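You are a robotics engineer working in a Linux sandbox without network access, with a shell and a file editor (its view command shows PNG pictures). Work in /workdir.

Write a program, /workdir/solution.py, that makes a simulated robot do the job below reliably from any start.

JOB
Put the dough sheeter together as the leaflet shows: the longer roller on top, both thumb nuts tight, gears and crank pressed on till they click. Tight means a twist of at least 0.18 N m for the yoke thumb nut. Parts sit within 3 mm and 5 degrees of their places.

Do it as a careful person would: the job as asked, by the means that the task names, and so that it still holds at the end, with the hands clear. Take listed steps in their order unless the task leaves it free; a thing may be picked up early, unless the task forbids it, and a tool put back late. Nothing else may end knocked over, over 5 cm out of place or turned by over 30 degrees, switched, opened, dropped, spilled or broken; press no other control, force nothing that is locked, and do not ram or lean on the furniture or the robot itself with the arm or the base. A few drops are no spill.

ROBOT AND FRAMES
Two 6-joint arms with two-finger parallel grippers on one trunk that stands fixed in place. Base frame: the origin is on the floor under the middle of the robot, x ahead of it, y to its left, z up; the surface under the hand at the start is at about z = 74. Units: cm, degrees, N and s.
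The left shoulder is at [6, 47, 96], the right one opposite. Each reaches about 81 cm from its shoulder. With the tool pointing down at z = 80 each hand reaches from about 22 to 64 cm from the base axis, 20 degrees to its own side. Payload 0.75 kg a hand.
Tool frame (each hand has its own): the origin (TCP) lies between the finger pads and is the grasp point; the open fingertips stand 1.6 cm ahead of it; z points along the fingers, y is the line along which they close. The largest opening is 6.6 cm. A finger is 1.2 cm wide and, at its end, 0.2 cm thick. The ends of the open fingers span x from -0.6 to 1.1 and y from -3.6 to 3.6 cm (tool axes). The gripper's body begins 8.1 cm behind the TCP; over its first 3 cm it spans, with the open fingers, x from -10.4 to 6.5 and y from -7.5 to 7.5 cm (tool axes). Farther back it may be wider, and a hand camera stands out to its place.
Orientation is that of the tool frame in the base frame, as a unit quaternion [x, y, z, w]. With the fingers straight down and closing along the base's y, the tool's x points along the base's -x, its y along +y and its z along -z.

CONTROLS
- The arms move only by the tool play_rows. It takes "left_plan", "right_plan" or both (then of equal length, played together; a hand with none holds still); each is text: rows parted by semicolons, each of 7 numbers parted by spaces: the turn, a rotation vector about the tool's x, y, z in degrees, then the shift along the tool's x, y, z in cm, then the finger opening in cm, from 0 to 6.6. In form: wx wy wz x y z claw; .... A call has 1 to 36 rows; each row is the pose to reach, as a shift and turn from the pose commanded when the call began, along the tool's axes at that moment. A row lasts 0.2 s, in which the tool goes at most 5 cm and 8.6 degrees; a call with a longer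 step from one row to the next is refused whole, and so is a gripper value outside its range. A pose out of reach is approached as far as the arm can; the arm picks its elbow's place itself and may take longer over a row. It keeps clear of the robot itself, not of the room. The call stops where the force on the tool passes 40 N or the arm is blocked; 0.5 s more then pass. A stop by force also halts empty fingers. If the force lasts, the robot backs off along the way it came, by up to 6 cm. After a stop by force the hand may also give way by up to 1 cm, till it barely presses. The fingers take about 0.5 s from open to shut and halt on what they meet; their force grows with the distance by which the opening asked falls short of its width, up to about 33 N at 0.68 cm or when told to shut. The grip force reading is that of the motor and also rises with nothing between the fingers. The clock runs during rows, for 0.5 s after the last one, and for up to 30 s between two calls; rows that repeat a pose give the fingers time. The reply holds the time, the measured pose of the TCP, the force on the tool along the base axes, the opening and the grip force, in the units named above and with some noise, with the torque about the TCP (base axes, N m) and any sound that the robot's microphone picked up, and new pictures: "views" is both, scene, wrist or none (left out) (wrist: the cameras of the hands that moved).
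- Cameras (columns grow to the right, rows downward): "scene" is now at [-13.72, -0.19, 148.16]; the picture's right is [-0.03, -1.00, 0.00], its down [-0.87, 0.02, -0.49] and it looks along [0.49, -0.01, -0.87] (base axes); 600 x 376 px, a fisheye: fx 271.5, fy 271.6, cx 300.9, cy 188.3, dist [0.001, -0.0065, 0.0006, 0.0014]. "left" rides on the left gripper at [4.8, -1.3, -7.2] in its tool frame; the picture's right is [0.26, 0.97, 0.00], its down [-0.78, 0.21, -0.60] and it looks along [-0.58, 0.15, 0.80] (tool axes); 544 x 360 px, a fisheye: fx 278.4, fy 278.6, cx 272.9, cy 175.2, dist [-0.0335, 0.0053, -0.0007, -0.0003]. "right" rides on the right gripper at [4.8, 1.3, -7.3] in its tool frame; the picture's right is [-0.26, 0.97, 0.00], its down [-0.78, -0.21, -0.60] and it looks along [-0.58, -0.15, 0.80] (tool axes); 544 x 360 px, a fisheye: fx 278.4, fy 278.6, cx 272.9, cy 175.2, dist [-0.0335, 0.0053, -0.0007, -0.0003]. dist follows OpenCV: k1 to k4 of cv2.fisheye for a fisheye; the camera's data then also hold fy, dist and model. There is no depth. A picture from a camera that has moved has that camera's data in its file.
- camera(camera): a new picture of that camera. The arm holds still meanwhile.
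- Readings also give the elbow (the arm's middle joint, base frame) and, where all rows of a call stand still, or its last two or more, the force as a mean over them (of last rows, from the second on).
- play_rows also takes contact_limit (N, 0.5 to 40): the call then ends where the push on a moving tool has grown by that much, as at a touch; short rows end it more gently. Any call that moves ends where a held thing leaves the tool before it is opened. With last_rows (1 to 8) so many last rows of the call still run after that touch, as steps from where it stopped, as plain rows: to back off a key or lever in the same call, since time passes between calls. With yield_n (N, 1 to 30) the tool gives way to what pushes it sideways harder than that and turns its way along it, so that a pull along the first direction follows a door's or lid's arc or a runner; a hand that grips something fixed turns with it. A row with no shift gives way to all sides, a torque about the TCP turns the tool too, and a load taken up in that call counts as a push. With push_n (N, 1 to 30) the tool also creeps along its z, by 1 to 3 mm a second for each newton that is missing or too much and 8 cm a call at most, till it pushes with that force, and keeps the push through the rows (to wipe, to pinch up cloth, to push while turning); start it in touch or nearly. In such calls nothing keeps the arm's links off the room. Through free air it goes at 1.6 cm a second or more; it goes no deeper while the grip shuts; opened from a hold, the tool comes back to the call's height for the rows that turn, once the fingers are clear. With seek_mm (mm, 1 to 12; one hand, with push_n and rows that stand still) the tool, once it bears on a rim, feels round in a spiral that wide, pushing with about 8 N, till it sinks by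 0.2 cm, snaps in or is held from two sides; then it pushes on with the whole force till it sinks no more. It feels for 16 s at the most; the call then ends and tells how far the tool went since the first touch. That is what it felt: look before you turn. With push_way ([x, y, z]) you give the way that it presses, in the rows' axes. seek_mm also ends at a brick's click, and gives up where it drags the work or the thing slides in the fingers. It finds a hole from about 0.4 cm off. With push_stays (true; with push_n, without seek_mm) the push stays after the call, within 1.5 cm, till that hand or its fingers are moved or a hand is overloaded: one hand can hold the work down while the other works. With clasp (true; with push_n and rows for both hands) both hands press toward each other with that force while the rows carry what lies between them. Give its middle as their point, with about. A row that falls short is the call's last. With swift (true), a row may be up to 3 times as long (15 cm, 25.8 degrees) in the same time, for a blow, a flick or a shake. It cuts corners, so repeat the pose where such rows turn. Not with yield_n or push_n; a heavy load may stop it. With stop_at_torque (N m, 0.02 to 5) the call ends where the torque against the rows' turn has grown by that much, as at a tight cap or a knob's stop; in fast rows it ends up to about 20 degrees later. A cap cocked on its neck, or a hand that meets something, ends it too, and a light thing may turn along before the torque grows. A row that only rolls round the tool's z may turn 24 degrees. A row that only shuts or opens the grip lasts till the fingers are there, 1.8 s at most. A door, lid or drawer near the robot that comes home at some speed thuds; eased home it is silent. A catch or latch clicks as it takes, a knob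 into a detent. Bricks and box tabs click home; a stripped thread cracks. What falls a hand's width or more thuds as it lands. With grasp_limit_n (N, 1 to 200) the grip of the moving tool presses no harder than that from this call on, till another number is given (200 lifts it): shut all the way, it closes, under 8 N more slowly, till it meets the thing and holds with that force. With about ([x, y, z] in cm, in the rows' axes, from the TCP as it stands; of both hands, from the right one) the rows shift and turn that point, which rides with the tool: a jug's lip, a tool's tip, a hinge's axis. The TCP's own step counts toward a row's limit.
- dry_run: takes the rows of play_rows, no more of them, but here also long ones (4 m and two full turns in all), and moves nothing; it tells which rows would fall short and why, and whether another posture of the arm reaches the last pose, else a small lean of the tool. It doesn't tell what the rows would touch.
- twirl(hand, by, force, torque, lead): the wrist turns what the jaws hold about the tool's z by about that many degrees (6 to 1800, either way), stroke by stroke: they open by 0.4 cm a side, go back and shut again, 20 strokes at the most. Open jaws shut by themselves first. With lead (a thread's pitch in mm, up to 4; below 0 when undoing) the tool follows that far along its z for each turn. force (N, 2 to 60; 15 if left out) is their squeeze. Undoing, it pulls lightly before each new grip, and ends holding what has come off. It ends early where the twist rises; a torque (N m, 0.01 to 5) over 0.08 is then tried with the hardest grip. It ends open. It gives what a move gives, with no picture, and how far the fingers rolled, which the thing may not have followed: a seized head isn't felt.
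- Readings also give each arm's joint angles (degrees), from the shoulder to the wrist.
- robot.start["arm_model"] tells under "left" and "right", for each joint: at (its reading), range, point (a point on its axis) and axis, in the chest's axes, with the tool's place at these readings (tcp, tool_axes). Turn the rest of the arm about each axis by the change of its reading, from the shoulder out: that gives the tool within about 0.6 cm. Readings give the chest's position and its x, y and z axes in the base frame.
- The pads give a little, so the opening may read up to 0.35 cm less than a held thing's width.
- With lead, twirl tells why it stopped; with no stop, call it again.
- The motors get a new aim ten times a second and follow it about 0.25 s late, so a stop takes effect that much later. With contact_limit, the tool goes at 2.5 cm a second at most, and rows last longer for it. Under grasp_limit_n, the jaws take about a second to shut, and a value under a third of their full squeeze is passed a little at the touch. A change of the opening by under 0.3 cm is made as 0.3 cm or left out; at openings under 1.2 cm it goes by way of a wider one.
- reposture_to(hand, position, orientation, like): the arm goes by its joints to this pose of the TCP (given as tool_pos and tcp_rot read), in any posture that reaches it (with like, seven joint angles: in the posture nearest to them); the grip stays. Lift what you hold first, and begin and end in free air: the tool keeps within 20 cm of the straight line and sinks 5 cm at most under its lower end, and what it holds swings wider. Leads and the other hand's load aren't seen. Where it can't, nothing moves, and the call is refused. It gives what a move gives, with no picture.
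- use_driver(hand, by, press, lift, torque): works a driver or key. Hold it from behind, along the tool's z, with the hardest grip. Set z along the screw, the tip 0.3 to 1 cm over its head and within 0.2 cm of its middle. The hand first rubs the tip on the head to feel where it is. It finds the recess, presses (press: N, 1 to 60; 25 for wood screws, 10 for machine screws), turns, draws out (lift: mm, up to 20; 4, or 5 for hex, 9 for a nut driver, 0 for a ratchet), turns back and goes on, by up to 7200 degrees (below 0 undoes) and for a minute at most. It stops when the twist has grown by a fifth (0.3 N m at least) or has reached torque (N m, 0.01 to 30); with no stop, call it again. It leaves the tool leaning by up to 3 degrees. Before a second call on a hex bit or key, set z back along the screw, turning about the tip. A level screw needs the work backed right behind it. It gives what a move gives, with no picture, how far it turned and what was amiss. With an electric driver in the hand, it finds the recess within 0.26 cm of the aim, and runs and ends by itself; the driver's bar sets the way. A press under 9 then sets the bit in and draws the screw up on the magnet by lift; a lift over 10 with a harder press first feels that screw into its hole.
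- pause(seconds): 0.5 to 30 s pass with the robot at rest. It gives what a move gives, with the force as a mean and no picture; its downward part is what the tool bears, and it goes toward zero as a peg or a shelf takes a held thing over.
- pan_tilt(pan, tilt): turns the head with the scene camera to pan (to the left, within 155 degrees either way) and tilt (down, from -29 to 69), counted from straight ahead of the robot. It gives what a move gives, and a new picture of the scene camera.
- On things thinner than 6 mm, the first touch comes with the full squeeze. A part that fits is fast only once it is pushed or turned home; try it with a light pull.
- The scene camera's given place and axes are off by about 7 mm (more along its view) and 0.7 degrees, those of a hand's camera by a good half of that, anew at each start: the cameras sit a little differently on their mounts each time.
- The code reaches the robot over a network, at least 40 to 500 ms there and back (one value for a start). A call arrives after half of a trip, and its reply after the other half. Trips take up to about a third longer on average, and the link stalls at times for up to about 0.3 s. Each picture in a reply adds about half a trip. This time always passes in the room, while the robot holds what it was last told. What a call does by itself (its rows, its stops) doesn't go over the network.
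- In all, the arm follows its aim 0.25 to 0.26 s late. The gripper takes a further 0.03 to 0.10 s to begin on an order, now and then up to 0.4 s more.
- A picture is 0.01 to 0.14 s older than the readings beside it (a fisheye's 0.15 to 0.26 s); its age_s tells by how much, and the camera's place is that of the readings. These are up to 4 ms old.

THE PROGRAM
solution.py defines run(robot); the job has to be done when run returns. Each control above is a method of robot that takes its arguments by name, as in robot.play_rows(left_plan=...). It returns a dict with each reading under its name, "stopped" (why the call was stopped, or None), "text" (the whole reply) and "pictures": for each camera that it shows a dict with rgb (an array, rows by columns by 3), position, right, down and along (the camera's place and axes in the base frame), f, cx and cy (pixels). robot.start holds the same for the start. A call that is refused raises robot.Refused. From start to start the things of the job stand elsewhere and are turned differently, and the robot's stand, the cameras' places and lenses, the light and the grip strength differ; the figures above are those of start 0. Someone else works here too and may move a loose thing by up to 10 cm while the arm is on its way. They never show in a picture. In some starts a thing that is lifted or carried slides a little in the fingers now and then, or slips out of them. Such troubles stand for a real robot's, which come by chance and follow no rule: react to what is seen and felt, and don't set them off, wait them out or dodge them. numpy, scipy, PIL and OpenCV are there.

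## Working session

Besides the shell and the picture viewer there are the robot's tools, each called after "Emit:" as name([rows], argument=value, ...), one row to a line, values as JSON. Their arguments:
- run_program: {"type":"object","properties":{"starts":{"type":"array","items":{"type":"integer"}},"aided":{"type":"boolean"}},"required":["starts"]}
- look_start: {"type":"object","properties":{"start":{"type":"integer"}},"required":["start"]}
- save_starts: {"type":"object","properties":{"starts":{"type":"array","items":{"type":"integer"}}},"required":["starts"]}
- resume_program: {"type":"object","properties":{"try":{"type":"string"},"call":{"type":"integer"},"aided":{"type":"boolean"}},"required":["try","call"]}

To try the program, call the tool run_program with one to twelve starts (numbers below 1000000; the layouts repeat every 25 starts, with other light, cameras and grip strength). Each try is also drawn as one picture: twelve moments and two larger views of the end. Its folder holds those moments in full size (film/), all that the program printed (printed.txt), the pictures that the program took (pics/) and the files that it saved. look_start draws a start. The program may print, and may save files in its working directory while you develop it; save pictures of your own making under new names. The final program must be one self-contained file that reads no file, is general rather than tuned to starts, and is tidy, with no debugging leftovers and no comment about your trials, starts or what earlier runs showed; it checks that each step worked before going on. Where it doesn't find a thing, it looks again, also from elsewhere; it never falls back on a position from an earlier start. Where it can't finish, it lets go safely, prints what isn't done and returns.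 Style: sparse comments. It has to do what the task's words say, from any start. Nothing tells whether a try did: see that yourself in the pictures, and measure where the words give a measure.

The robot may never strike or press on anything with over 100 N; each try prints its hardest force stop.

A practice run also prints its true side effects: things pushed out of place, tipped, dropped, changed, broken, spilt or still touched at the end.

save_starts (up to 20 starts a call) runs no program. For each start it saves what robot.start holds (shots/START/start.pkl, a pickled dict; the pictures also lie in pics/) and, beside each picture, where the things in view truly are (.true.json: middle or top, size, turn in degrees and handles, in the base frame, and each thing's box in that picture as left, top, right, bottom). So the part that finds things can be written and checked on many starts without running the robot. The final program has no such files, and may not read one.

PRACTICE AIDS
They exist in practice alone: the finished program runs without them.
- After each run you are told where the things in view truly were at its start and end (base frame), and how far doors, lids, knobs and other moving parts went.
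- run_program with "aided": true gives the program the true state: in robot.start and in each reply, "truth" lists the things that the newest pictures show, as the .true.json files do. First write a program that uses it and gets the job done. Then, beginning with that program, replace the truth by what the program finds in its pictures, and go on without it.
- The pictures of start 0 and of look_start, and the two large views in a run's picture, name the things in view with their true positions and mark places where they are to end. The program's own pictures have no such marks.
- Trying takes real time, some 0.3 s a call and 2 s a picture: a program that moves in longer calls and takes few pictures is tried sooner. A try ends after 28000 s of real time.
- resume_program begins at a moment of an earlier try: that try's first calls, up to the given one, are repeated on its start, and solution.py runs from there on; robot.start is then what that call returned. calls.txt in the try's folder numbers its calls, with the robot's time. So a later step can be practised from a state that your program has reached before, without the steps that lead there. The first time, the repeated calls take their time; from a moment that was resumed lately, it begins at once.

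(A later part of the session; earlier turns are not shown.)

View /workdir/tmp/ov0.png

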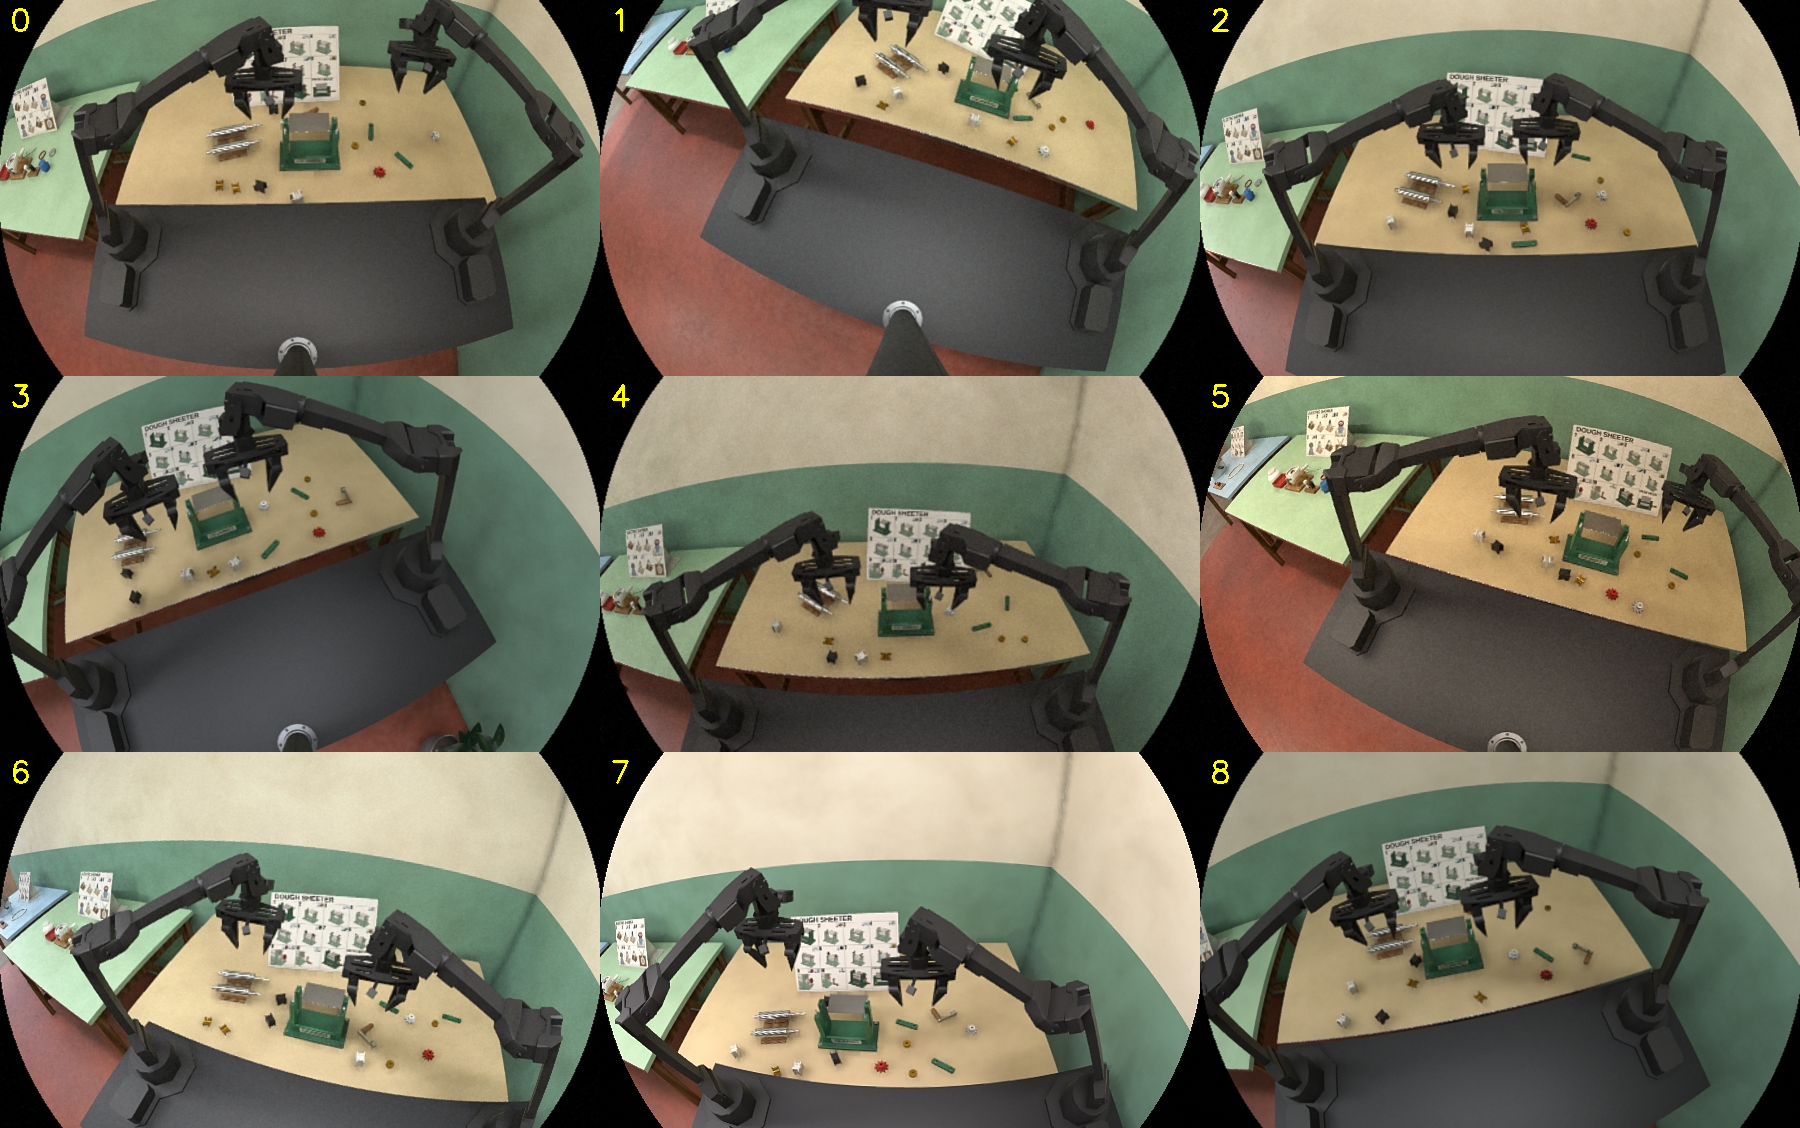

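View /workdir/tmp/ov1.png

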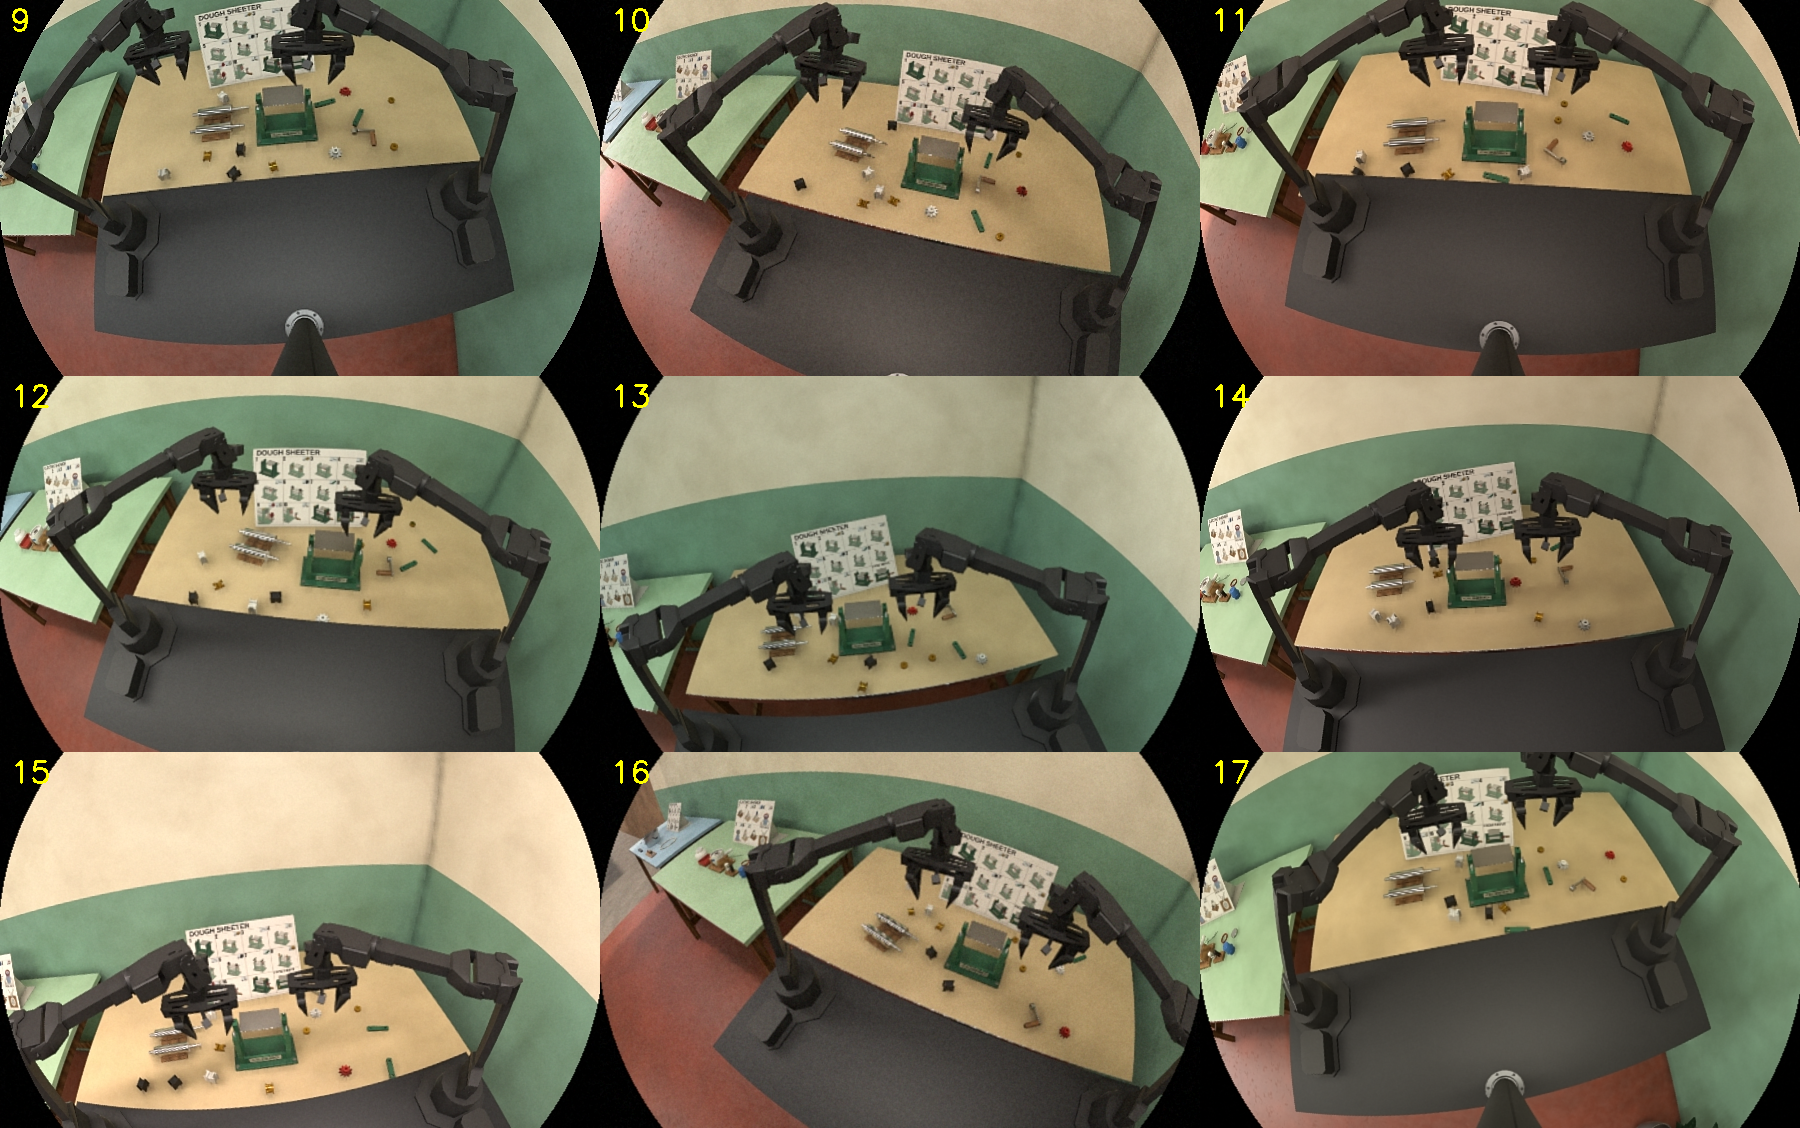

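```bash
cd /workdir; python3 - <<'E'
import json,collections,numpy as np
D=collections.defaultdict(list)
for s in range(25):
    t={}
    for c in ['scene','left','right']:
        for x in json.load(open(f'shots/{s}/pics/000_{c}.true.json'))['things']:
            t[(x['name'],tuple(x['centre']))]=x
    for x in t.values(): D[x['name']].append(x['centre']+[x['yaw'],x['tilt']]+x['size'])
np.set_printoptions(suppress=True,linewidth=200)
for k,v in D.items():
    v=np.array(v); print(k,len(v),v.min(0),v.max(0))
E
```

```text
brass bottom bearing 48 [  21.7  -27.1   74.7 -170.     0.     2.3    3.6    1.4] [ 60.2  49.6  74.7 178.    0.    2.3   3.6   1.4]
white middle bearing 49 [  22.6  -28.8   75.9 -179.     0.     2.3    3.6    3.7] [ 72.3  60.   75.9 173.    0.    2.3   3.6   3.7]
black top bearing 49 [  22.3   -5.6   75.7 -175.     0.     2.3    3.6    3.4] [ 66.7  49.2  75.7 163.    0.    2.3   3.6   3.4]
lower sheeter roller 25 [ 34.2  10.7  76.6 -34.   90.    3.6   3.6  19.5] [58.2 46.8 76.6 20.  90.   3.6  3.6 19.5]
upper sheeter roller 25 [  41.9   11.9   76.6 -178.    90.     3.6    3.6   21. ] [ 64.1  47.5  76.6 180.   90.    3.6   3.6  21. ]
green sheeter yoke 46 [  22.9  -46.8   74.5 -165.     0.     1.8    8.     1. ] [ 67.1   7.5  74.5 173.    0.    1.8   8.    1. ]
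yoke thumb nut 50 [  26.1  -57.9   74.6 -163.     0.     2.6    2.5    1.2] [ 73.1   0.3  74.6 174.    0.    2.6   2.5   1.2]
white sheeter gear 25 [  22.3  -54.8   75.1 -177.     0.     4.2    4.4    2.2] [ 57.5   5.9  75.1 161.    0.    4.2   4.4   2.2]
red sheeter gear 25 [  26.   -57.    75.1 -174.     0.     4.4    4.2    2.2] [ 62.6   8.2  75.1 145.    0.    4.4   4.2   2.2]
sheeter crank 24 [  30.   -60.3   75.  -179.    90.     8.1    2.1    6. ] [ 75.5  -8.4  75.  175.   90.    8.1   2.1   6. ]
roller rest 17 [  37.9   12.6   74.7 -123.     0.    10.    14.     1.5] [ 58.7  43.4  74.7 -76.    0.   10.   14.    1.5]
dough sheeter leaflet 2 [  74.3  -14.3   87.3 -102.     0.    42.    19.3   26.5] [ 77.3   2.2  87.3 -99.    0.   42.   19.3  26.5]
```

```bash
cd /workdir; cat > solution.py <<'E'
import numpy as np, os, sys, time
from scipy.spatial.transform import Rotation as Rot

CAM = {'left': (np.array([4.8,-1.3,-7.2]), np.array([[0.26,0.97,0],[-0.78,0.21,-0.6],[-0.58,0.15,0.8]]).T),
       'right': (np.array([4.8,1.3,-7.3]), np.array([[-0.26,0.97,0],[-0.78,-0.21,-0.6],[-0.58,-0.15,0.8]]).T)}

def look_pose(hand, eye, target, down):
    z = np.array(target,float)-eye; z/=np.linalg.norm(z)
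    y = np.array(down,float); y-=z*(y@z); y/=np.linalg.norm(y)
    Rc = np.column_stack([np.cross(y,z),y,z])
    p,R = CAM[hand]
    R = Rot.from_matrix(R).as_matrix()
    Rt = Rc@R.T
    return np.array(eye)-Rt@p, Rt

def run(robot):
    print(os.getcwd(), os.listdir('.'), sys.version, os.cpu_count())
    try: print(os.listdir('/workdir'))
    except Exception as e: print(e)
    print([a for a in dir(robot)])
    r = robot.dry_run(right_plan='0 0 0 0 0 0 6.6; 0 0 0 -30 0 0 6.6; 0 0 0 -60 0 0 6.6')
    print(r)
    r = robot.reposture_to(hand='left', position=[30,42,105], orientation=[0,1,0,0])
    print(r['text']); print(r.keys())
    r = robot.pan_tilt(pan=0, tilt=50)
    print(r['text'])
    def go(hand, eye, target, down):
        p,R = look_pose(hand, np.array(eye,float), target, down)
        try:
            r = robot.reposture_to(hand=hand, position=list(map(float,p)), orientation=list(map(float,Rot.from_matrix(R).as_quat())))
            print(p.round(1), Rot.from_matrix(R).as_quat().round(3)); print(r['text'])
            r = robot.camera(camera=hand)
        except robot.Refused as e:
            print('refused', p, e)
    go('right',[45,-3,112],[72,0,88],[0,0,1])
    for y in (-12,0,12):
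        go('right',[54,y,106],[74,y,92],[0,0,1])
        go('right',[54,y,100],[70,y,82],[0,0,1])
E
```

```text
(no output)
```

Emit:
run_program(starts=[0])

```text
start 0: the program ran to its end; ended at 6 s after 10 calls; force stops 0; side effects: none; picture: runs/004_start0/film.png
truly, at the start (base frame, cm): brass bottom bearing middle [28.8, 24.3, 74.7], turned 95.0 degrees; brass bottom bearing middle [27.6, 18.6, 74.7], turned 106.0 degrees; white middle bearing middle [52.1, 2.7, 75.9], turned 28.0 degrees; white middle bearing middle [23.3, -0.6, 75.9], turned 21.0 degrees; black top bearing middle [27.5, 10.7, 75.7], turned 163.0 degrees; black top bearing middle [61.3, 7.8, 75.7], turned -173.0 degrees; lower sheeter roller middle [42.8, 20.7, 76.6], turned 13.0 degrees; upper sheeter roller middle [50.5, 21.7, 76.6], turned -167.0 degrees; green sheeter yoke middle [50.6, -28.2, 74.5], turned -100.0 degrees; green sheeter yoke middle [37.8, -38.2, 74.5], turned -52.0 degrees; yoke thumb nut middle [66.1, -27.7, 74.6], turned -149.0 degrees; yoke thumb nut middle [43.8, -21.2, 74.6], turned 88.0 degrees; white sheeter gear middle [49.5, -54.8, 75.1], turned -161.0 degrees; red sheeter gear middle [32.7, -28.1, 75.1], turned 70.0 degrees; sheeter crank middle [57.7, -8.6, 75.0], turned 36.0 degrees; roller rest middle [46.4, 22.5, 74.7], turned -77.0 degrees
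truly, at the end (base frame, cm): brass bottom bearing middle [28.8, 24.3, 74.7], turned 95.0 degrees; brass bottom bearing middle [27.6, 18.6, 74.7], turned 106.0 degrees; white middle bearing middle [52.1, 2.7, 75.9], turned 28.0 degrees; white middle bearing middle [23.3, -0.6, 75.9], turned 21.0 degrees; black top bearing middle [27.5, 10.7, 75.7], turned 163.0 degrees; black top bearing middle [61.3, 7.8, 75.7], turned -173.0 degrees; lower sheeter roller middle [42.8, 20.7, 76.6], turned 13.0 degrees; upper sheeter roller middle [50.5, 21.7, 76.6], turned -167.0 degrees; green sheeter yoke middle [50.6, -28.2, 74.5], turned -100.0 degrees; green sheeter yoke middle [37.8, -38.2, 74.5], turned -52.0 degrees; yoke thumb nut middle [66.1, -27.7, 74.6], turned -149.0 degrees; yoke thumb nut middle [43.8, -21.2, 74.6], turned 88.0 degrees; white sheeter gear middle [49.5, -54.8, 75.1], turned -161.0 degrees; red sheeter gear middle [32.7, -28.1, 75.1], turned 70.0 degrees; sheeter crank middle [57.7, -8.6, 75.0], turned 36.0 degrees; roller rest middle [46.4, 22.5, 74.7], turned -77.0 degrees
ches the last pose from here)', 'pictures': {}}
t: 2.4
left_tool_pos: [30.09, 41.92, 104.67]
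left_tcp_rot: [-0.001, 1.0, 0.003, -0.009]
left_wrist_force: [2.7, -1.1, 1.9]
left_ft_torque: [0.05, 0.07, -0.01]
left_width: 6.6
left_finger_force: 0.0
left_joint angles: [11.9, -20.5, 0.0, 113.4, -0.1, 88.2, 12.0]
left_elbow: [1.2, 48.01, 126.19]
right_tool_pos: [32.22, -26.66, 111.82]
right_tcp_rot: [-0.001, 1.0, -0.004, -0.006]
right_wrist_force: [-2.1, -1.2, -0.8]
right_ft_torque: [0.03, -0.1, -0.03]
right_width: 6.6
right_finger_force: 0.1
right_joint angles: [37.8, -3.7, 0.0, 83.2, 0.0, 101.4, 37.6]
right_elbow: [9.19, -44.49, 126.3]
chest position: [-0.01, -0.0, 96.0]
chest axes: [[1.0, 0.0001, 0.0], [-0.0001, 1.0, 0.0], [0.0, 0.0, 1.0]]
head pan, tilt: [-1.6, 60.7]
dict_keys(['stopped', 'text', 't', 'left_tool_pos', 'left_tcp_rot', 'left_wrist_force', 'left_ft_torque', 'left_width', 'left_finger_force', 'left_joint angles', 'left_elbow', 'right_tool_pos', 'right_tcp_rot', 'right_wrist_force', 'right_ft_torque', 'right_width', 'right_finger_force', 'right_joint angles', 'right_elbow', 'chest position', 'chest axes', 'head pan, tilt', 'pictures'])
t: 3.8
left_tool_pos: [30.06, 41.93, 104.64]
left_tcp_rot: [-0.001, 1.0, 0.003, -0.009]
left_wrist_force: [2.7, -0.8, 2.3]
left_ft_torque: [0.07, 0.13, 0.01]
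left_width: 6.6
left_finger_force: 0.1
left_joint angles: [11.9, -20.6, 0.0, 113.6, -0.1, 88.1, 12.0]
left_elbow: [1.1, 48.02, 126.21]
right_tool_pos: [32.23, -26.66, 111.82]
right_tcp_rot: [-0.001, 1.0, -0.004, -0.006]
right_wrist_force: [-1.2, -1.2, -2.2]
right_ft_torque: [0.04, -0.09, 0.01]
right_width: 6.6
right_finger_force: 0.1
right_joint angles: [37.8, -3.7, 0.0, 83.2, 0.0, 101.4, 37.6]
right_elbow: [9.19, -44.49, 126.3]
chest position: [-0.01, -0.0, 96.0]
chest axes: [[1.0, 0.0, 0.0], [0.0, 1.0, 0.0], [0.0, 0.0, 1.0]]
head pan, tilt: [0.0, 50.1]
refused [ 51.32845292  -2.33342479 105.87412364] it found no way there; nothing moved
refused [ 61.01283346 -12.03636245 100.62981894] it found no way there; nothing moved
refused [ 59.58044188 -12.03636245  93.15329669] it found no way there; nothing moved
refused [ 6.10128335e+01 -3.63624502e-02  1.00629819e+02] it found no way there; nothing moved
refused [ 5.95804419e+01 -3.63624502e-02  9.31532967e+01] it found no way there; nothing moved
refused [ 61.01283346  11.96363755 100.62981894] it found no way there; nothing moved
refused [59.58044188 11.96363755 93.15329669] it found no way there; nothing moved
```

```bash
cd /workdir; head -c 2500 runs/004_start0/printed.txt; cat runs/004_start0/calls.txt; ls -R runs/004_start0; python3 - <<'E'
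import pickle,numpy as np
from scipy.spatial.transform import Rotation as Rot
np.set_printoptions(suppress=True,precision=2,linewidth=200)
for s in (0,1,7):
  d=pickle.load(open(f'shots/{s}/start.pkl','rb'))
  for h in ('left','right'):
    m=d['arm_model'][h]
    P=np.array(m['point']);A=np.array(m['axis']);at=np.array(m['at'])
    tcp=np.array(m['tcp']);R=np.array(m['tool_axes']).T
    # bring to zero configuration
    P=P.copy();A=A.copy()
    for i in range(7):
        if np.linalg.norm(A[i])<.5: continue
        r=Rot.from_rotvec(-np.radians(at[i])*A[i]).as_matrix()
        for j in range(i+1,7):
            P[j]=P[i]+r@(P[j]-P[i]);A[j]=r@A[j]
        tcp=P[i]+r@(tcp-P[i]);R=r@R
    print(s,h);print(np.c_[P,A]);print(tcp);print(R)
E
```

```text
/workdir/runs/004_start0 ['.link', 'solution.py', 'printed.txt', 'pics'] 3.13.15 (main, Aug  5 2026, 12:25:43) [GCC 15.3.0] 2
['shots', 'solution.py', 'tmp', 'pics', 'start0', 'runs']
['Refused', '__class__', '__delattr__', '__dict__', '__dir__', '__doc__', '__eq__', '__firstlineno__', '__format__', '__ge__', '__getattr__', '__getattribute__', '__getstate__', '__gt__', '__hash__', '__init__', '__init_subclass__', '__le__', '__lt__', '__module__', '__ne__', '__new__', '__reduce__', '__reduce_ex__', '__repr__', '__setattr__', '__sizeof__', '__static_attributes__', '__str__', '__subclasshook__', '__weakref__', '_answer', '_n', 'start']
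{'stopped': None, 'text': 'right hand would fall short: row 2, 3 (row 2: joint 5 at its end (1 is at the shoulder); short by 12.1 cm and 0.0 degrees; no clear posture reaches the last pose from here)', 'right hand would fall short': 'row 2, 3 (row 2: joint 5 at its end (1 is at the shoulder); short by 12.1 cm and 0.0 degrees; no clear posture reaches the last pose from here)', 'pictures': {}}
t: 2.4
left_tool_pos: [30.09, 41.92, 104.67]
left_tcp_rot: [-0.001, 1.0, 0.003, -0.009]
left_wrist_force: [2.7, -1.1, 1.9]
left_ft_torque: [0.05, 0.07, -0.01]
left_width: 6.6
left_finger_force: 0.0
left_joint angles: [11.9, -20.5, 0.0, 113.4, -0.1, 88.2, 12.0]
left_elbow: [1.2, 48.01, 126.19]
right_tool_pos: [32.22, -26.66, 111.82]
right_tcp_rot: [-0.001, 1.0, -0.004, -0.006]
right_wrist_force: [-2.1, -1.2, -0.8]
right_ft_torque: [0.03, -0.1, -0.03]
right_width: 6.6
right_finger_force: 0.1
right_joint angles: [37.8, -3.7, 0.0, 83.2, 0.0, 101.4, 37.6]
right_elbow: [9.19, -44.49, 126.3]
chest position: [-0.01, -0.0, 96.0]
chest axes: [[1.0, 0.0001, 0.0], [-0.0001, 1.0, 0.0], [0.0, 0.0, 1.0]]
head pan, tilt: [-1.6, 60.7]
dict_keys(['stopped', 'text', 't', 'left_tool_pos', 'left_tcp_rot', 'left_wrist_force', 'left_ft_torque', 'left_width', 'left_finger_force', 'left_joint angles', 'left_elbow', 'right_tool_pos', 'right_tcp_rot', 'right_wrist_force', 'right_ft_torque', 'right_width', 'right_finger_force', 'right_joint angles', 'right_elbow', 'chest position', 'chest axes', 'head pan, tilt', 'pictures'])
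t: 3.8
left_tool_pos: [30.06, 41.93, 104.64]
left_tcp_rot: [-0.001, 1.0, 0.003, -0.009]
left_wrist_force: [2.7, -0.8, 2.3]
left_ft_torque: [0.07, 0.13, 0.01]
left_width: 6.6
left_finger_force: 0.1
left_joint angles: [11.9, -20.6, 0.0, 113.6, -0.1, 88.1, 12.0]
left_elbow: [1.1, 48.02, 126.21]
right_tool_pos: [32.23, -26.66, 111.82]
right_tcp_rot:1 0.2 s dry_run
2 2.4 s reposture_to
3 3.8 s pan_tilt
runs/004_start0:
calls.txt
film
film.png
pics
printed.txt
solution.py

runs/004_start0/film:
00_0s.png
01_0s.png
02_0s.png
03_4s.png
04_4s.png
05_4s.png
06_4s.png
07_4s.png
08_4s.png
09_6s.png
10_6s.png
11_6s.png

runs/004_start0/pics:
000_left.json
000_left.png
000_right.json
000_right.png
000_scene.json
000_scene.png
003_scene.json
003_scene.png
0 left
[[ 6.   47.   -4.8   0.    0.   -1.  ]
 [ 6.   47.    0.    0.    1.    0.  ]
 [ 6.   47.    0.    0.    0.    0.  ]
 [11.95 47.   30.    0.    1.   -0.  ]
 [11.95 47.   50.01  0.    0.   -1.  ]
 [11.96 47.   60.    0.    1.   -0.  ]
 [11.96 47.   70.48  0.    0.   -1.  ]]
[11.95 47.   79.98]
[[ 1.  0. -0.]
 [-0.  1. -0.]
 [ 0. -0.  1.]]
0 right
[[  6.   -47.    -4.81   0.     0.     1.  ]
 [  6.   -47.    -0.    -0.     1.     0.  ]
 [  6.   -47.    -0.     0.     0.     0.  ]
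 [ 11.96 -47.    30.    -0.     1.     0.  ]
 [ 11.95 -47.    49.99  -0.    -0.     1.  ]
 [ 11.95 -47.    59.99   0.     1.     0.  ]
 [ 11.94 -47.    70.47  -0.     0.     1.  ]]
[ 11.94 -47.01  79.97]
[[ 1. -0. -0.]
 [ 0.  1.  0.]
 [ 0.  0.  1.]]
1 left
[[ 6.   47.   -4.8   0.    0.   -1.  ]
 [ 6.   47.    0.   -0.    1.    0.  ]
 [ 6.   47.    0.    0.    0.    0.  ]
 [11.95 47.   30.   -0.    1.   -0.  ]
 [11.95 47.   50.    0.   -0.   -1.  ]
 [11.96 47.   60.    0.    1.   -0.  ]
 [11.96 47.   70.47 -0.    0.   -1.  ]]
[11.95 47.   79.97]
[[ 1.  0. -0.]
 [-0.  1. -0.]
 [ 0.  0.  1.]]
1 right
[[  6.   -47.    -4.81   0.     0.     1.  ]
 [  6.   -47.     0.     0.     1.     0.  ]
 [  6.   -47.     0.     0.     0.     0.  ]
 [ 11.95 -47.    30.     0.     1.    -0.  ]
 [ 11.95 -47.    50.    -0.    -0.     1.  ]
 [ 11.95 -47.    60.     0.     1.    -0.  ]
 [ 11.96 -47.    70.48   0.    -0.     1.  ]]
[ 11.95 -47.    79.98]
[[ 1. -0. -0.]
 [ 0.  1.  0.]
 [ 0. -0.  1.]]
7 left
[[ 6.   47.   -4.8   0.    0.   -1.  ]
 [ 6.   47.    0.   -0.    1.    0.  ]
 [ 6.   47.    0.    0.    0.    0.  ]
 [11.96 47.   30.   -0.    1.   -0.  ]
 [11.96 47.   50.   -0.    0.   -1.  ]
 [11.96 47.   59.99 -0.    1.    0.  ]
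 [11.96 47.   70.46 -0.    0.   -1.  ]]
[11.96 47.   79.96]
[[ 1.  0. -0.]
 [-0.  1. -0.]
 [ 0.  0.  1.]]
7 right
[[  6.   -47.    -4.81   0.     0.     1.  ]
 [  6.   -47.    -0.    -0.     1.     0.  ]
 [  6.   -47.    -0.     0.     0.     0.  ]
 [ 11.95 -47.    30.    -0.     1.    -0.  ]
 [ 11.96 -47.    50.01  -0.    -0.     1.  ]
 [ 11.95 -47.    60.     0.     1.    -0.  ]
 [ 11.95 -47.    70.47   0.     0.     1.  ]]
[ 11.94 -47.    79.97]
[[ 1. -0. -0.]
 [ 0.  1.  0.]
 [ 0. -0.  1.]]
```

```bash
cd /workdir; mkdir -p dev; cat > dev/kin.py <<'E'
import numpy as np
from scipy.spatial.transform import Rotation as Rot
SIDE={'left':-1,'right':1}
SH={'left':np.array([6.,47,96]),'right':np.array([6.,-47,96])}
L1=np.hypot(5.955,30);A0=np.arctan2(5.955,30);L2=30.;L3=19.97
LO=np.array([-175,-104,2,-175,-105,-175.]);HI=np.array([175,70,178,175,126,175.])
def Rz(a): c,s=np.cos(a),np.sin(a);return np.array([[c,-s,0],[s,c,0],[0,0,1.]])
def Ry(a): c,s=np.cos(a),np.sin(a);return np.array([[c,0,s],[0,1.,0],[-s,0,c]])
def Rx(a): c,s=np.cos(a),np.sin(a);return np.array([[1.,0,0],[0,c,-s],[0,s,c]])
def q6(q): return np.array([q[0],q[1],q[3],q[4],q[5],q[6]],float) if len(q)==7 else np.array(q,float)
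def q7(q): return [float(x) for x in (q[0],q[1],0,q[2],q[3],q[4],q[5])]
def fk(h,q,full=False):
    s=SIDE[h];q=np.radians(q6(q))
    R1=Rz(s*q[0])@Ry(q[1]);E=SH[h]+R1@np.array([5.955,0,30])
    R2=R1@Ry(q[2]);W=E+R2[:,2]*L2
    R=R2@Rz(s*q[3])@Ry(q[4])@Rz(s*q[5])
    p=W+R[:,2]*L3
    return (p,R,E,W) if full else (p,R)
def ik(h,p,R,flip=False):
    s=SIDE[h];d=p-L3*R[:,2]-SH[h]
    a=np.arctan2(d[1],d[0]);r=np.hypot(d[0],d[1]);D=np.linalg.norm(d)
    c=(D*D-L1*L1-L2*L2)/(2*L1*L2)
    if abs(c)>1: return None
    b=np.arccos(c)
    t1=np.arctan2(r,d[2])-np.arctan2(L2*np.sin(b),L1+L2*c)
    q2=t1-A0;q3=b+A0
    M=(Rz(a)@Ry(q2+q3)).T@R
    q5=np.arccos(np.clip(M[2,2],-1,1));q4=np.arctan2(M[1,2],M[0,2]);q6_=np.arctan2(M[2,1],-M[2,0])
    if flip: q5=-q5;q4+=np.pi;q6_+=np.pi
    w=lambda x:(x+np.pi)%(2*np.pi)-np.pi
    return np.degrees([s*a,q2,q3,s*w(q4),q5,s*w(q6_)])
def margin(q):
    if q is None: return -99
    m=np.minimum(q-LO,HI-q); m[2]=min(q[2]-11.3-10,178-q[2])
    return m.min()
CAM = {'left': (np.array([4.8,-1.3,-7.2]), Rot.from_matrix(np.array([[0.26,0.97,0],[-0.78,0.21,-0.6],[-0.58,0.15,0.8]]).T).as_matrix()),
       'right': (np.array([4.8,1.3,-7.3]), Rot.from_matrix(np.array([[-0.26,0.97,0],[-0.78,-0.21,-0.6],[-0.58,-0.15,0.8]]).T).as_matrix())}
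def look_poses(h,eye,target):
    eye=np.array(eye,float)
    z=np.array(target,float)-eye;z/=np.linalg.norm(z)
    y=np.array([0.3,0,1.]);y-=z*(y@z);y/=np.linalg.norm(y)
    out=[]
    for roll in range(-180,180,10):
        Rc=np.column_stack([np.cross(y,z),y,z])@Rz(np.radians(roll))
        Rt=Rc@CAM[h][1].T;p=eye-Rt@CAM[h][0]
        q=ik(h,p,Rt)
        if margin(q)>3 and abs(q[3])<120: out.append((roll,p,Rt,q))
    return sorted(out,key=lambda o:abs(o[0]))
def unproject(pic,uv):
    uv=np.atleast_2d(np.array(uv,float))
    x=(uv[:,0]-pic['cx'])/pic['f'];y=(uv[:,1]-pic['cy'])/pic['fy']
    td=np.hypot(x,y)+1e-12;t=td.copy();k=pic['dist']
    for _ in range(6):
        t2=t*t;t=td/(1+t2*(k[0]+t2*(k[1]+t2*(k[2]+t2*k[3]))))
    s=np.sin(t)/td
    return np.c_[x*s,y*s,np.cos(t)]
def project_cam(pic,P):
    r=np.hypot(P[...,0],P[...,1])+1e-12;t=np.arctan2(r,P[...,2]);t2=t*t;k=pic['dist']
    td=t*(1+t2*(k[0]+t2*(k[1]+t2*(k[2]+t2*k[3]))))
    return np.stack([pic['cx']+pic['f']*td*P[...,0]/r,pic['cy']+pic['fy']*td*P[...,1]/r],-1)
def camR(pic): return np.column_stack([pic['right'],pic['down'],pic['along']])
def project(pic,P): return project_cam(pic,(np.array(P,float)-pic['position'])@camR(pic))
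def load(path):
    import json,cv2
    d=json.load(open(path[:-4]+'.json'))
    d={k:(np.array(v) if isinstance(v,list) else v) for k,v in d.items()}
    d['rgb']=cv2.imread(path)[...,::-1].copy()
    return d
E
cat > solution.py <<'E'
import sys; sys.path.insert(0,'/workdir/dev')
from kin import *
def run(robot):
    def go(hand, eye, target):
        o=look_poses(hand,eye,target)
        if not o: print('no pose',eye,target); return
        roll,p,R,q=o[0]
        try:
            r = robot.reposture_to(hand=hand, position=list(map(float,p)), orientation=list(map(float,Rot.from_matrix(R).as_quat())),like=q7(q))
            print(roll,p.round(1), q.round(1), r[hand+'_tool_pos'], r[hand+'_joint angles'], r['stopped'])
            r = robot.camera(camera=hand)
        except robot.Refused as e:
            print('refused', p, e)
    r = robot.reposture_to(hand='left', position=[30,42,105], orientation=[0,1,0,0])
    go('right',[45,-6,108],[72,0,88])
    for y in (-14,-4):
        go('right',[54,y,102],[74,y+2,92])
        go('right',[54,y,98],[70,y+2,82])
    r = robot.reposture_to(hand='right', position=[30,-42,105], orientation=[0,1,0,0])
    go('left',[45,6,108],[72,0,88])
    for y in (16,6):
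        go('left',[54,y,102],[74,y-2,92])
        go('left',[54,y,98],[70,y-2,82])
E
python3 - <<'E'
import sys; sys.path.insert(0,'/workdir/dev')
from kin import *
print(fk('left',[61.6, 24.1, 0.0, 54.9, 0.1, 102.0, 61.3]))
p,R=fk('left',[61.6, 24.1, 0.0, 54.9, 20.1, 102.0, 61.3]);print(ik('left',p,R))
for e,t in [([45,-6,108],[72,0,88]),([54,-14,102],[74,-12,92]),([54,-4,102],[74,-2,92]),([54,-4,98],[70,-2,82])]:
    o=look_poses('right',e,t);print(len(o),o[0][0],o[0][1],o[0][3] if o else None)
E
```

```text
(array([ 28.22262499,   5.82843525, 106.71075802]), array([[-0.99993596,  0.00565494, -0.00980265],
       [ 0.00551207,  0.99987909,  0.01454025],
       [ 0.00988369,  0.01448529, -0.99984623]]))
[ 61.6  24.1  54.9  20.1 102.   61.3]
17 20 [ 51.7487642   -4.37821933 102.53703293] [42.14135955 45.35285413 29.30082707  2.63488827 81.52095064 31.87043052]
15 10 [ 61.69037783 -13.18999192  97.73127938] [33.10468844 47.45112481 35.96583263 -6.44444644 69.15190668 21.0158953 ]
7 50 [61.71793652 -2.95303753 97.83378763] [36.38426058 49.80069459 38.64632415  9.64329975 46.05373903 47.35205774]
10 60 [60.03120521 -2.92594061 91.63674925] [34.26833271 55.38752433 37.02025871 22.13622357 52.87696488 53.46344487]
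```

Emit:
run_program(starts=[0])

```text
start 0: the program ran to its end; ended at 24 s after 22 calls; force stops 0; side effects: none; picture: runs/005_start0/film.png
truly, at the start (base frame, cm): brass bottom bearing middle [28.8, 24.3, 74.7], turned 95.0 degrees; brass bottom bearing middle [27.6, 18.6, 74.7], turned 106.0 degrees; white middle bearing middle [52.1, 2.7, 75.9], turned 28.0 degrees; white middle bearing middle [23.3, -0.6, 75.9], turned 21.0 degrees; black top bearing middle [27.5, 10.7, 75.7], turned 163.0 degrees; black top bearing middle [61.3, 7.8, 75.7], turned -173.0 degrees; lower sheeter roller middle [42.8, 20.7, 76.6], turned 13.0 degrees; upper sheeter roller middle [50.5, 21.7, 76.6], turned -167.0 degrees; green sheeter yoke middle [50.6, -28.2, 74.5], turned -100.0 degrees; green sheeter yoke middle [37.8, -38.2, 74.5], turned -52.0 degrees; yoke thumb nut middle [66.1, -27.7, 74.6], turned -149.0 degrees; yoke thumb nut middle [43.8, -21.2, 74.6], turned 88.0 degrees; white sheeter gear middle [49.5, -54.8, 75.1], turned -161.0 degrees; red sheeter gear middle [32.7, -28.1, 75.1], turned 70.0 degrees; sheeter crank middle [57.7, -8.6, 75.0], turned 36.0 degrees; roller rest middle [46.4, 22.5, 74.7], turned -77.0 degrees
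truly, at the end (base frame, cm): brass bottom bearing middle [28.8, 24.3, 74.7], turned 95.0 degrees; brass bottom bearing middle [27.6, 18.6, 74.7], turned 106.0 degrees; white middle bearing middle [52.1, 2.7, 75.9], turned 28.0 degrees; white middle bearing middle [23.3, -0.6, 75.9], turned 21.0 degrees; black top bearing middle [27.5, 10.7, 75.7], turned 163.0 degrees; black top bearing middle [61.3, 7.8, 75.7], turned -173.0 degrees; lower sheeter roller middle [42.8, 20.7, 76.6], turned 13.0 degrees; upper sheeter roller middle [50.5, 21.7, 76.6], turned -167.0 degrees; green sheeter yoke middle [50.6, -28.2, 74.5], turned -100.0 degrees; green sheeter yoke middle [37.8, -38.2, 74.5], turned -52.0 degrees; yoke thumb nut middle [66.1, -27.7, 74.6], turned -149.0 degrees; yoke thumb nut middle [43.8, -21.2, 74.6], turned 88.0 degrees; white sheeter gear middle [49.5, -54.8, 75.1], turned -161.0 degrees; red sheeter gear middle [32.7, -28.1, 75.1], turned 70.0 degrees; sheeter crank middle [57.7, -8.6, 75.0], turned 36.0 degrees; dough sheeter leaflet middle [75.4, 3.5, 87.3], turned -86.0 degrees
20 [ 51.7  -4.4 102.5] [42.1 45.4 29.3  2.6 81.5 31.9] [51.75, -4.68, 101.41] [42.0, 45.7, 0.0, 30.4, 2.5, 81.7, 31.9] None
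10 [ 61.7 -13.2  97.7] [33.1 47.5 36.  -6.4 69.2 21. ] [61.97, -13.95, 97.08] [32.3, 47.9, 0.0, 36.0, -6.2, 69.7, 21.3] None
30 [ 60.  -13.1  91.5] [28.2 52.2 37.3 13.3 72.4 28.9] [59.82, -13.37, 90.44] [28.1, 53.1, 0.0, 37.3, 12.9, 72.9, 28.6] None
50 [61.7 -3.  97.8] [36.4 49.8 38.6  9.6 46.1 47.4] [61.47, -2.82, 94.67] [36.6, 52.2, 0.0, 38.9, 9.5, 46.4, 47.5] None
60 [60.  -2.9 91.6] [34.3 55.4 37.  22.1 52.9 53.5] [59.86, -3.15, 90.42] [34.3, 55.8, 0.0, 38.0, 21.5, 52.6, 53.6] None
-20 [ 51.7   4.4 102.6] [42.1 45.3 29.3  2.6 81.6 31.9] [51.64, 4.58, 101.51] [42.1, 45.7, 0.0, 30.2, 2.6, 81.9, 31.5] None
0 [61.7 15.3 97.8] [ 33.2  47.1  36.1 -11.8  72.6  14.8] [61.86, 15.88, 97.13] [32.6, 47.8, 0.0, 35.9, -11.5, 73.2, 14.8] None
-20 [59.9 15.2 91.6] [27.9 53.6 33.1  8.6 79.  22.2] [59.76, 15.42, 90.51] [27.9, 54.3, 0.0, 33.5, 8.0, 79.3, 22.2] None
-40 [61.7  5.  97.9] [35.6 50.2 35.2  6.  54.3 41.4] [61.26, 5.02, 94.55] [35.8, 52.8, 0.0, 35.2, 6.2, 55.5, 41.2] None
-50 [60.   5.  91.7] [33.  57.3 30.9 19.  62.7 47.4] [59.8, 5.31, 90.4] [33.0, 57.7, 0.0, 32.0, 18.4, 62.6, 47.2] None
```

```bash
cd /workdir; ls runs/005_start0/pics/*.png; cat > dev/mont.py <<'E'
import sys,cv2,numpy as np
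# mont.py out cols scale rot files...
out,cols,sc,rot=sys.argv[1],int(sys.argv[2]),float(sys.argv[3]),int(sys.argv[4])
ims=[]
for f in sys.argv[5:]:
    im=cv2.imread(f)
    if rot: im=im[::-1,::-1].copy()
    im=cv2.resize(im,None,fx=sc,fy=sc,interpolation=cv2.INTER_CUBIC if sc>1 else cv2.INTER_AREA)
    cv2.putText(im,f.split('/')[-1][:-4],(5,18),0,.6,(0,255,255),2)
    ims.append(im)
H=max(i.shape[0] for i in ims);W=max(i.shape[1] for i in ims)
ims=[cv2.copyMakeBorder(i,0,H-i.shape[0],0,W-i.shape[1],0) for i in ims]
while len(ims)%cols: ims.append(np.zeros_like(ims[0]))
cv2.imwrite(out,np.vstack([np.hstack(ims[i:i+cols]) for i in range(0,len(ims),cols)]))
E
python3 dev/mont.py tmp/m.png 3 1.2 1 $(ls runs/005_start0/pics/0{0[1-9],[1-9]?}_*.png 2>/dev/null)
```

```text
runs/005_start0/pics/000_left.png
runs/005_start0/pics/000_right.png
runs/005_start0/pics/000_scene.png
runs/005_start0/pics/003_right.png
runs/005_start0/pics/006_right.png
runs/005_start0/pics/008_right.png
runs/005_start0/pics/010_right.png
runs/005_start0/pics/013_right.png
runs/005_start0/pics/017_left.png
runs/005_start0/pics/019_left.png
runs/005_start0/pics/021_left.png
runs/005_start0/pics/024_left.png
runs/005_start0/pics/026_left.png
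```

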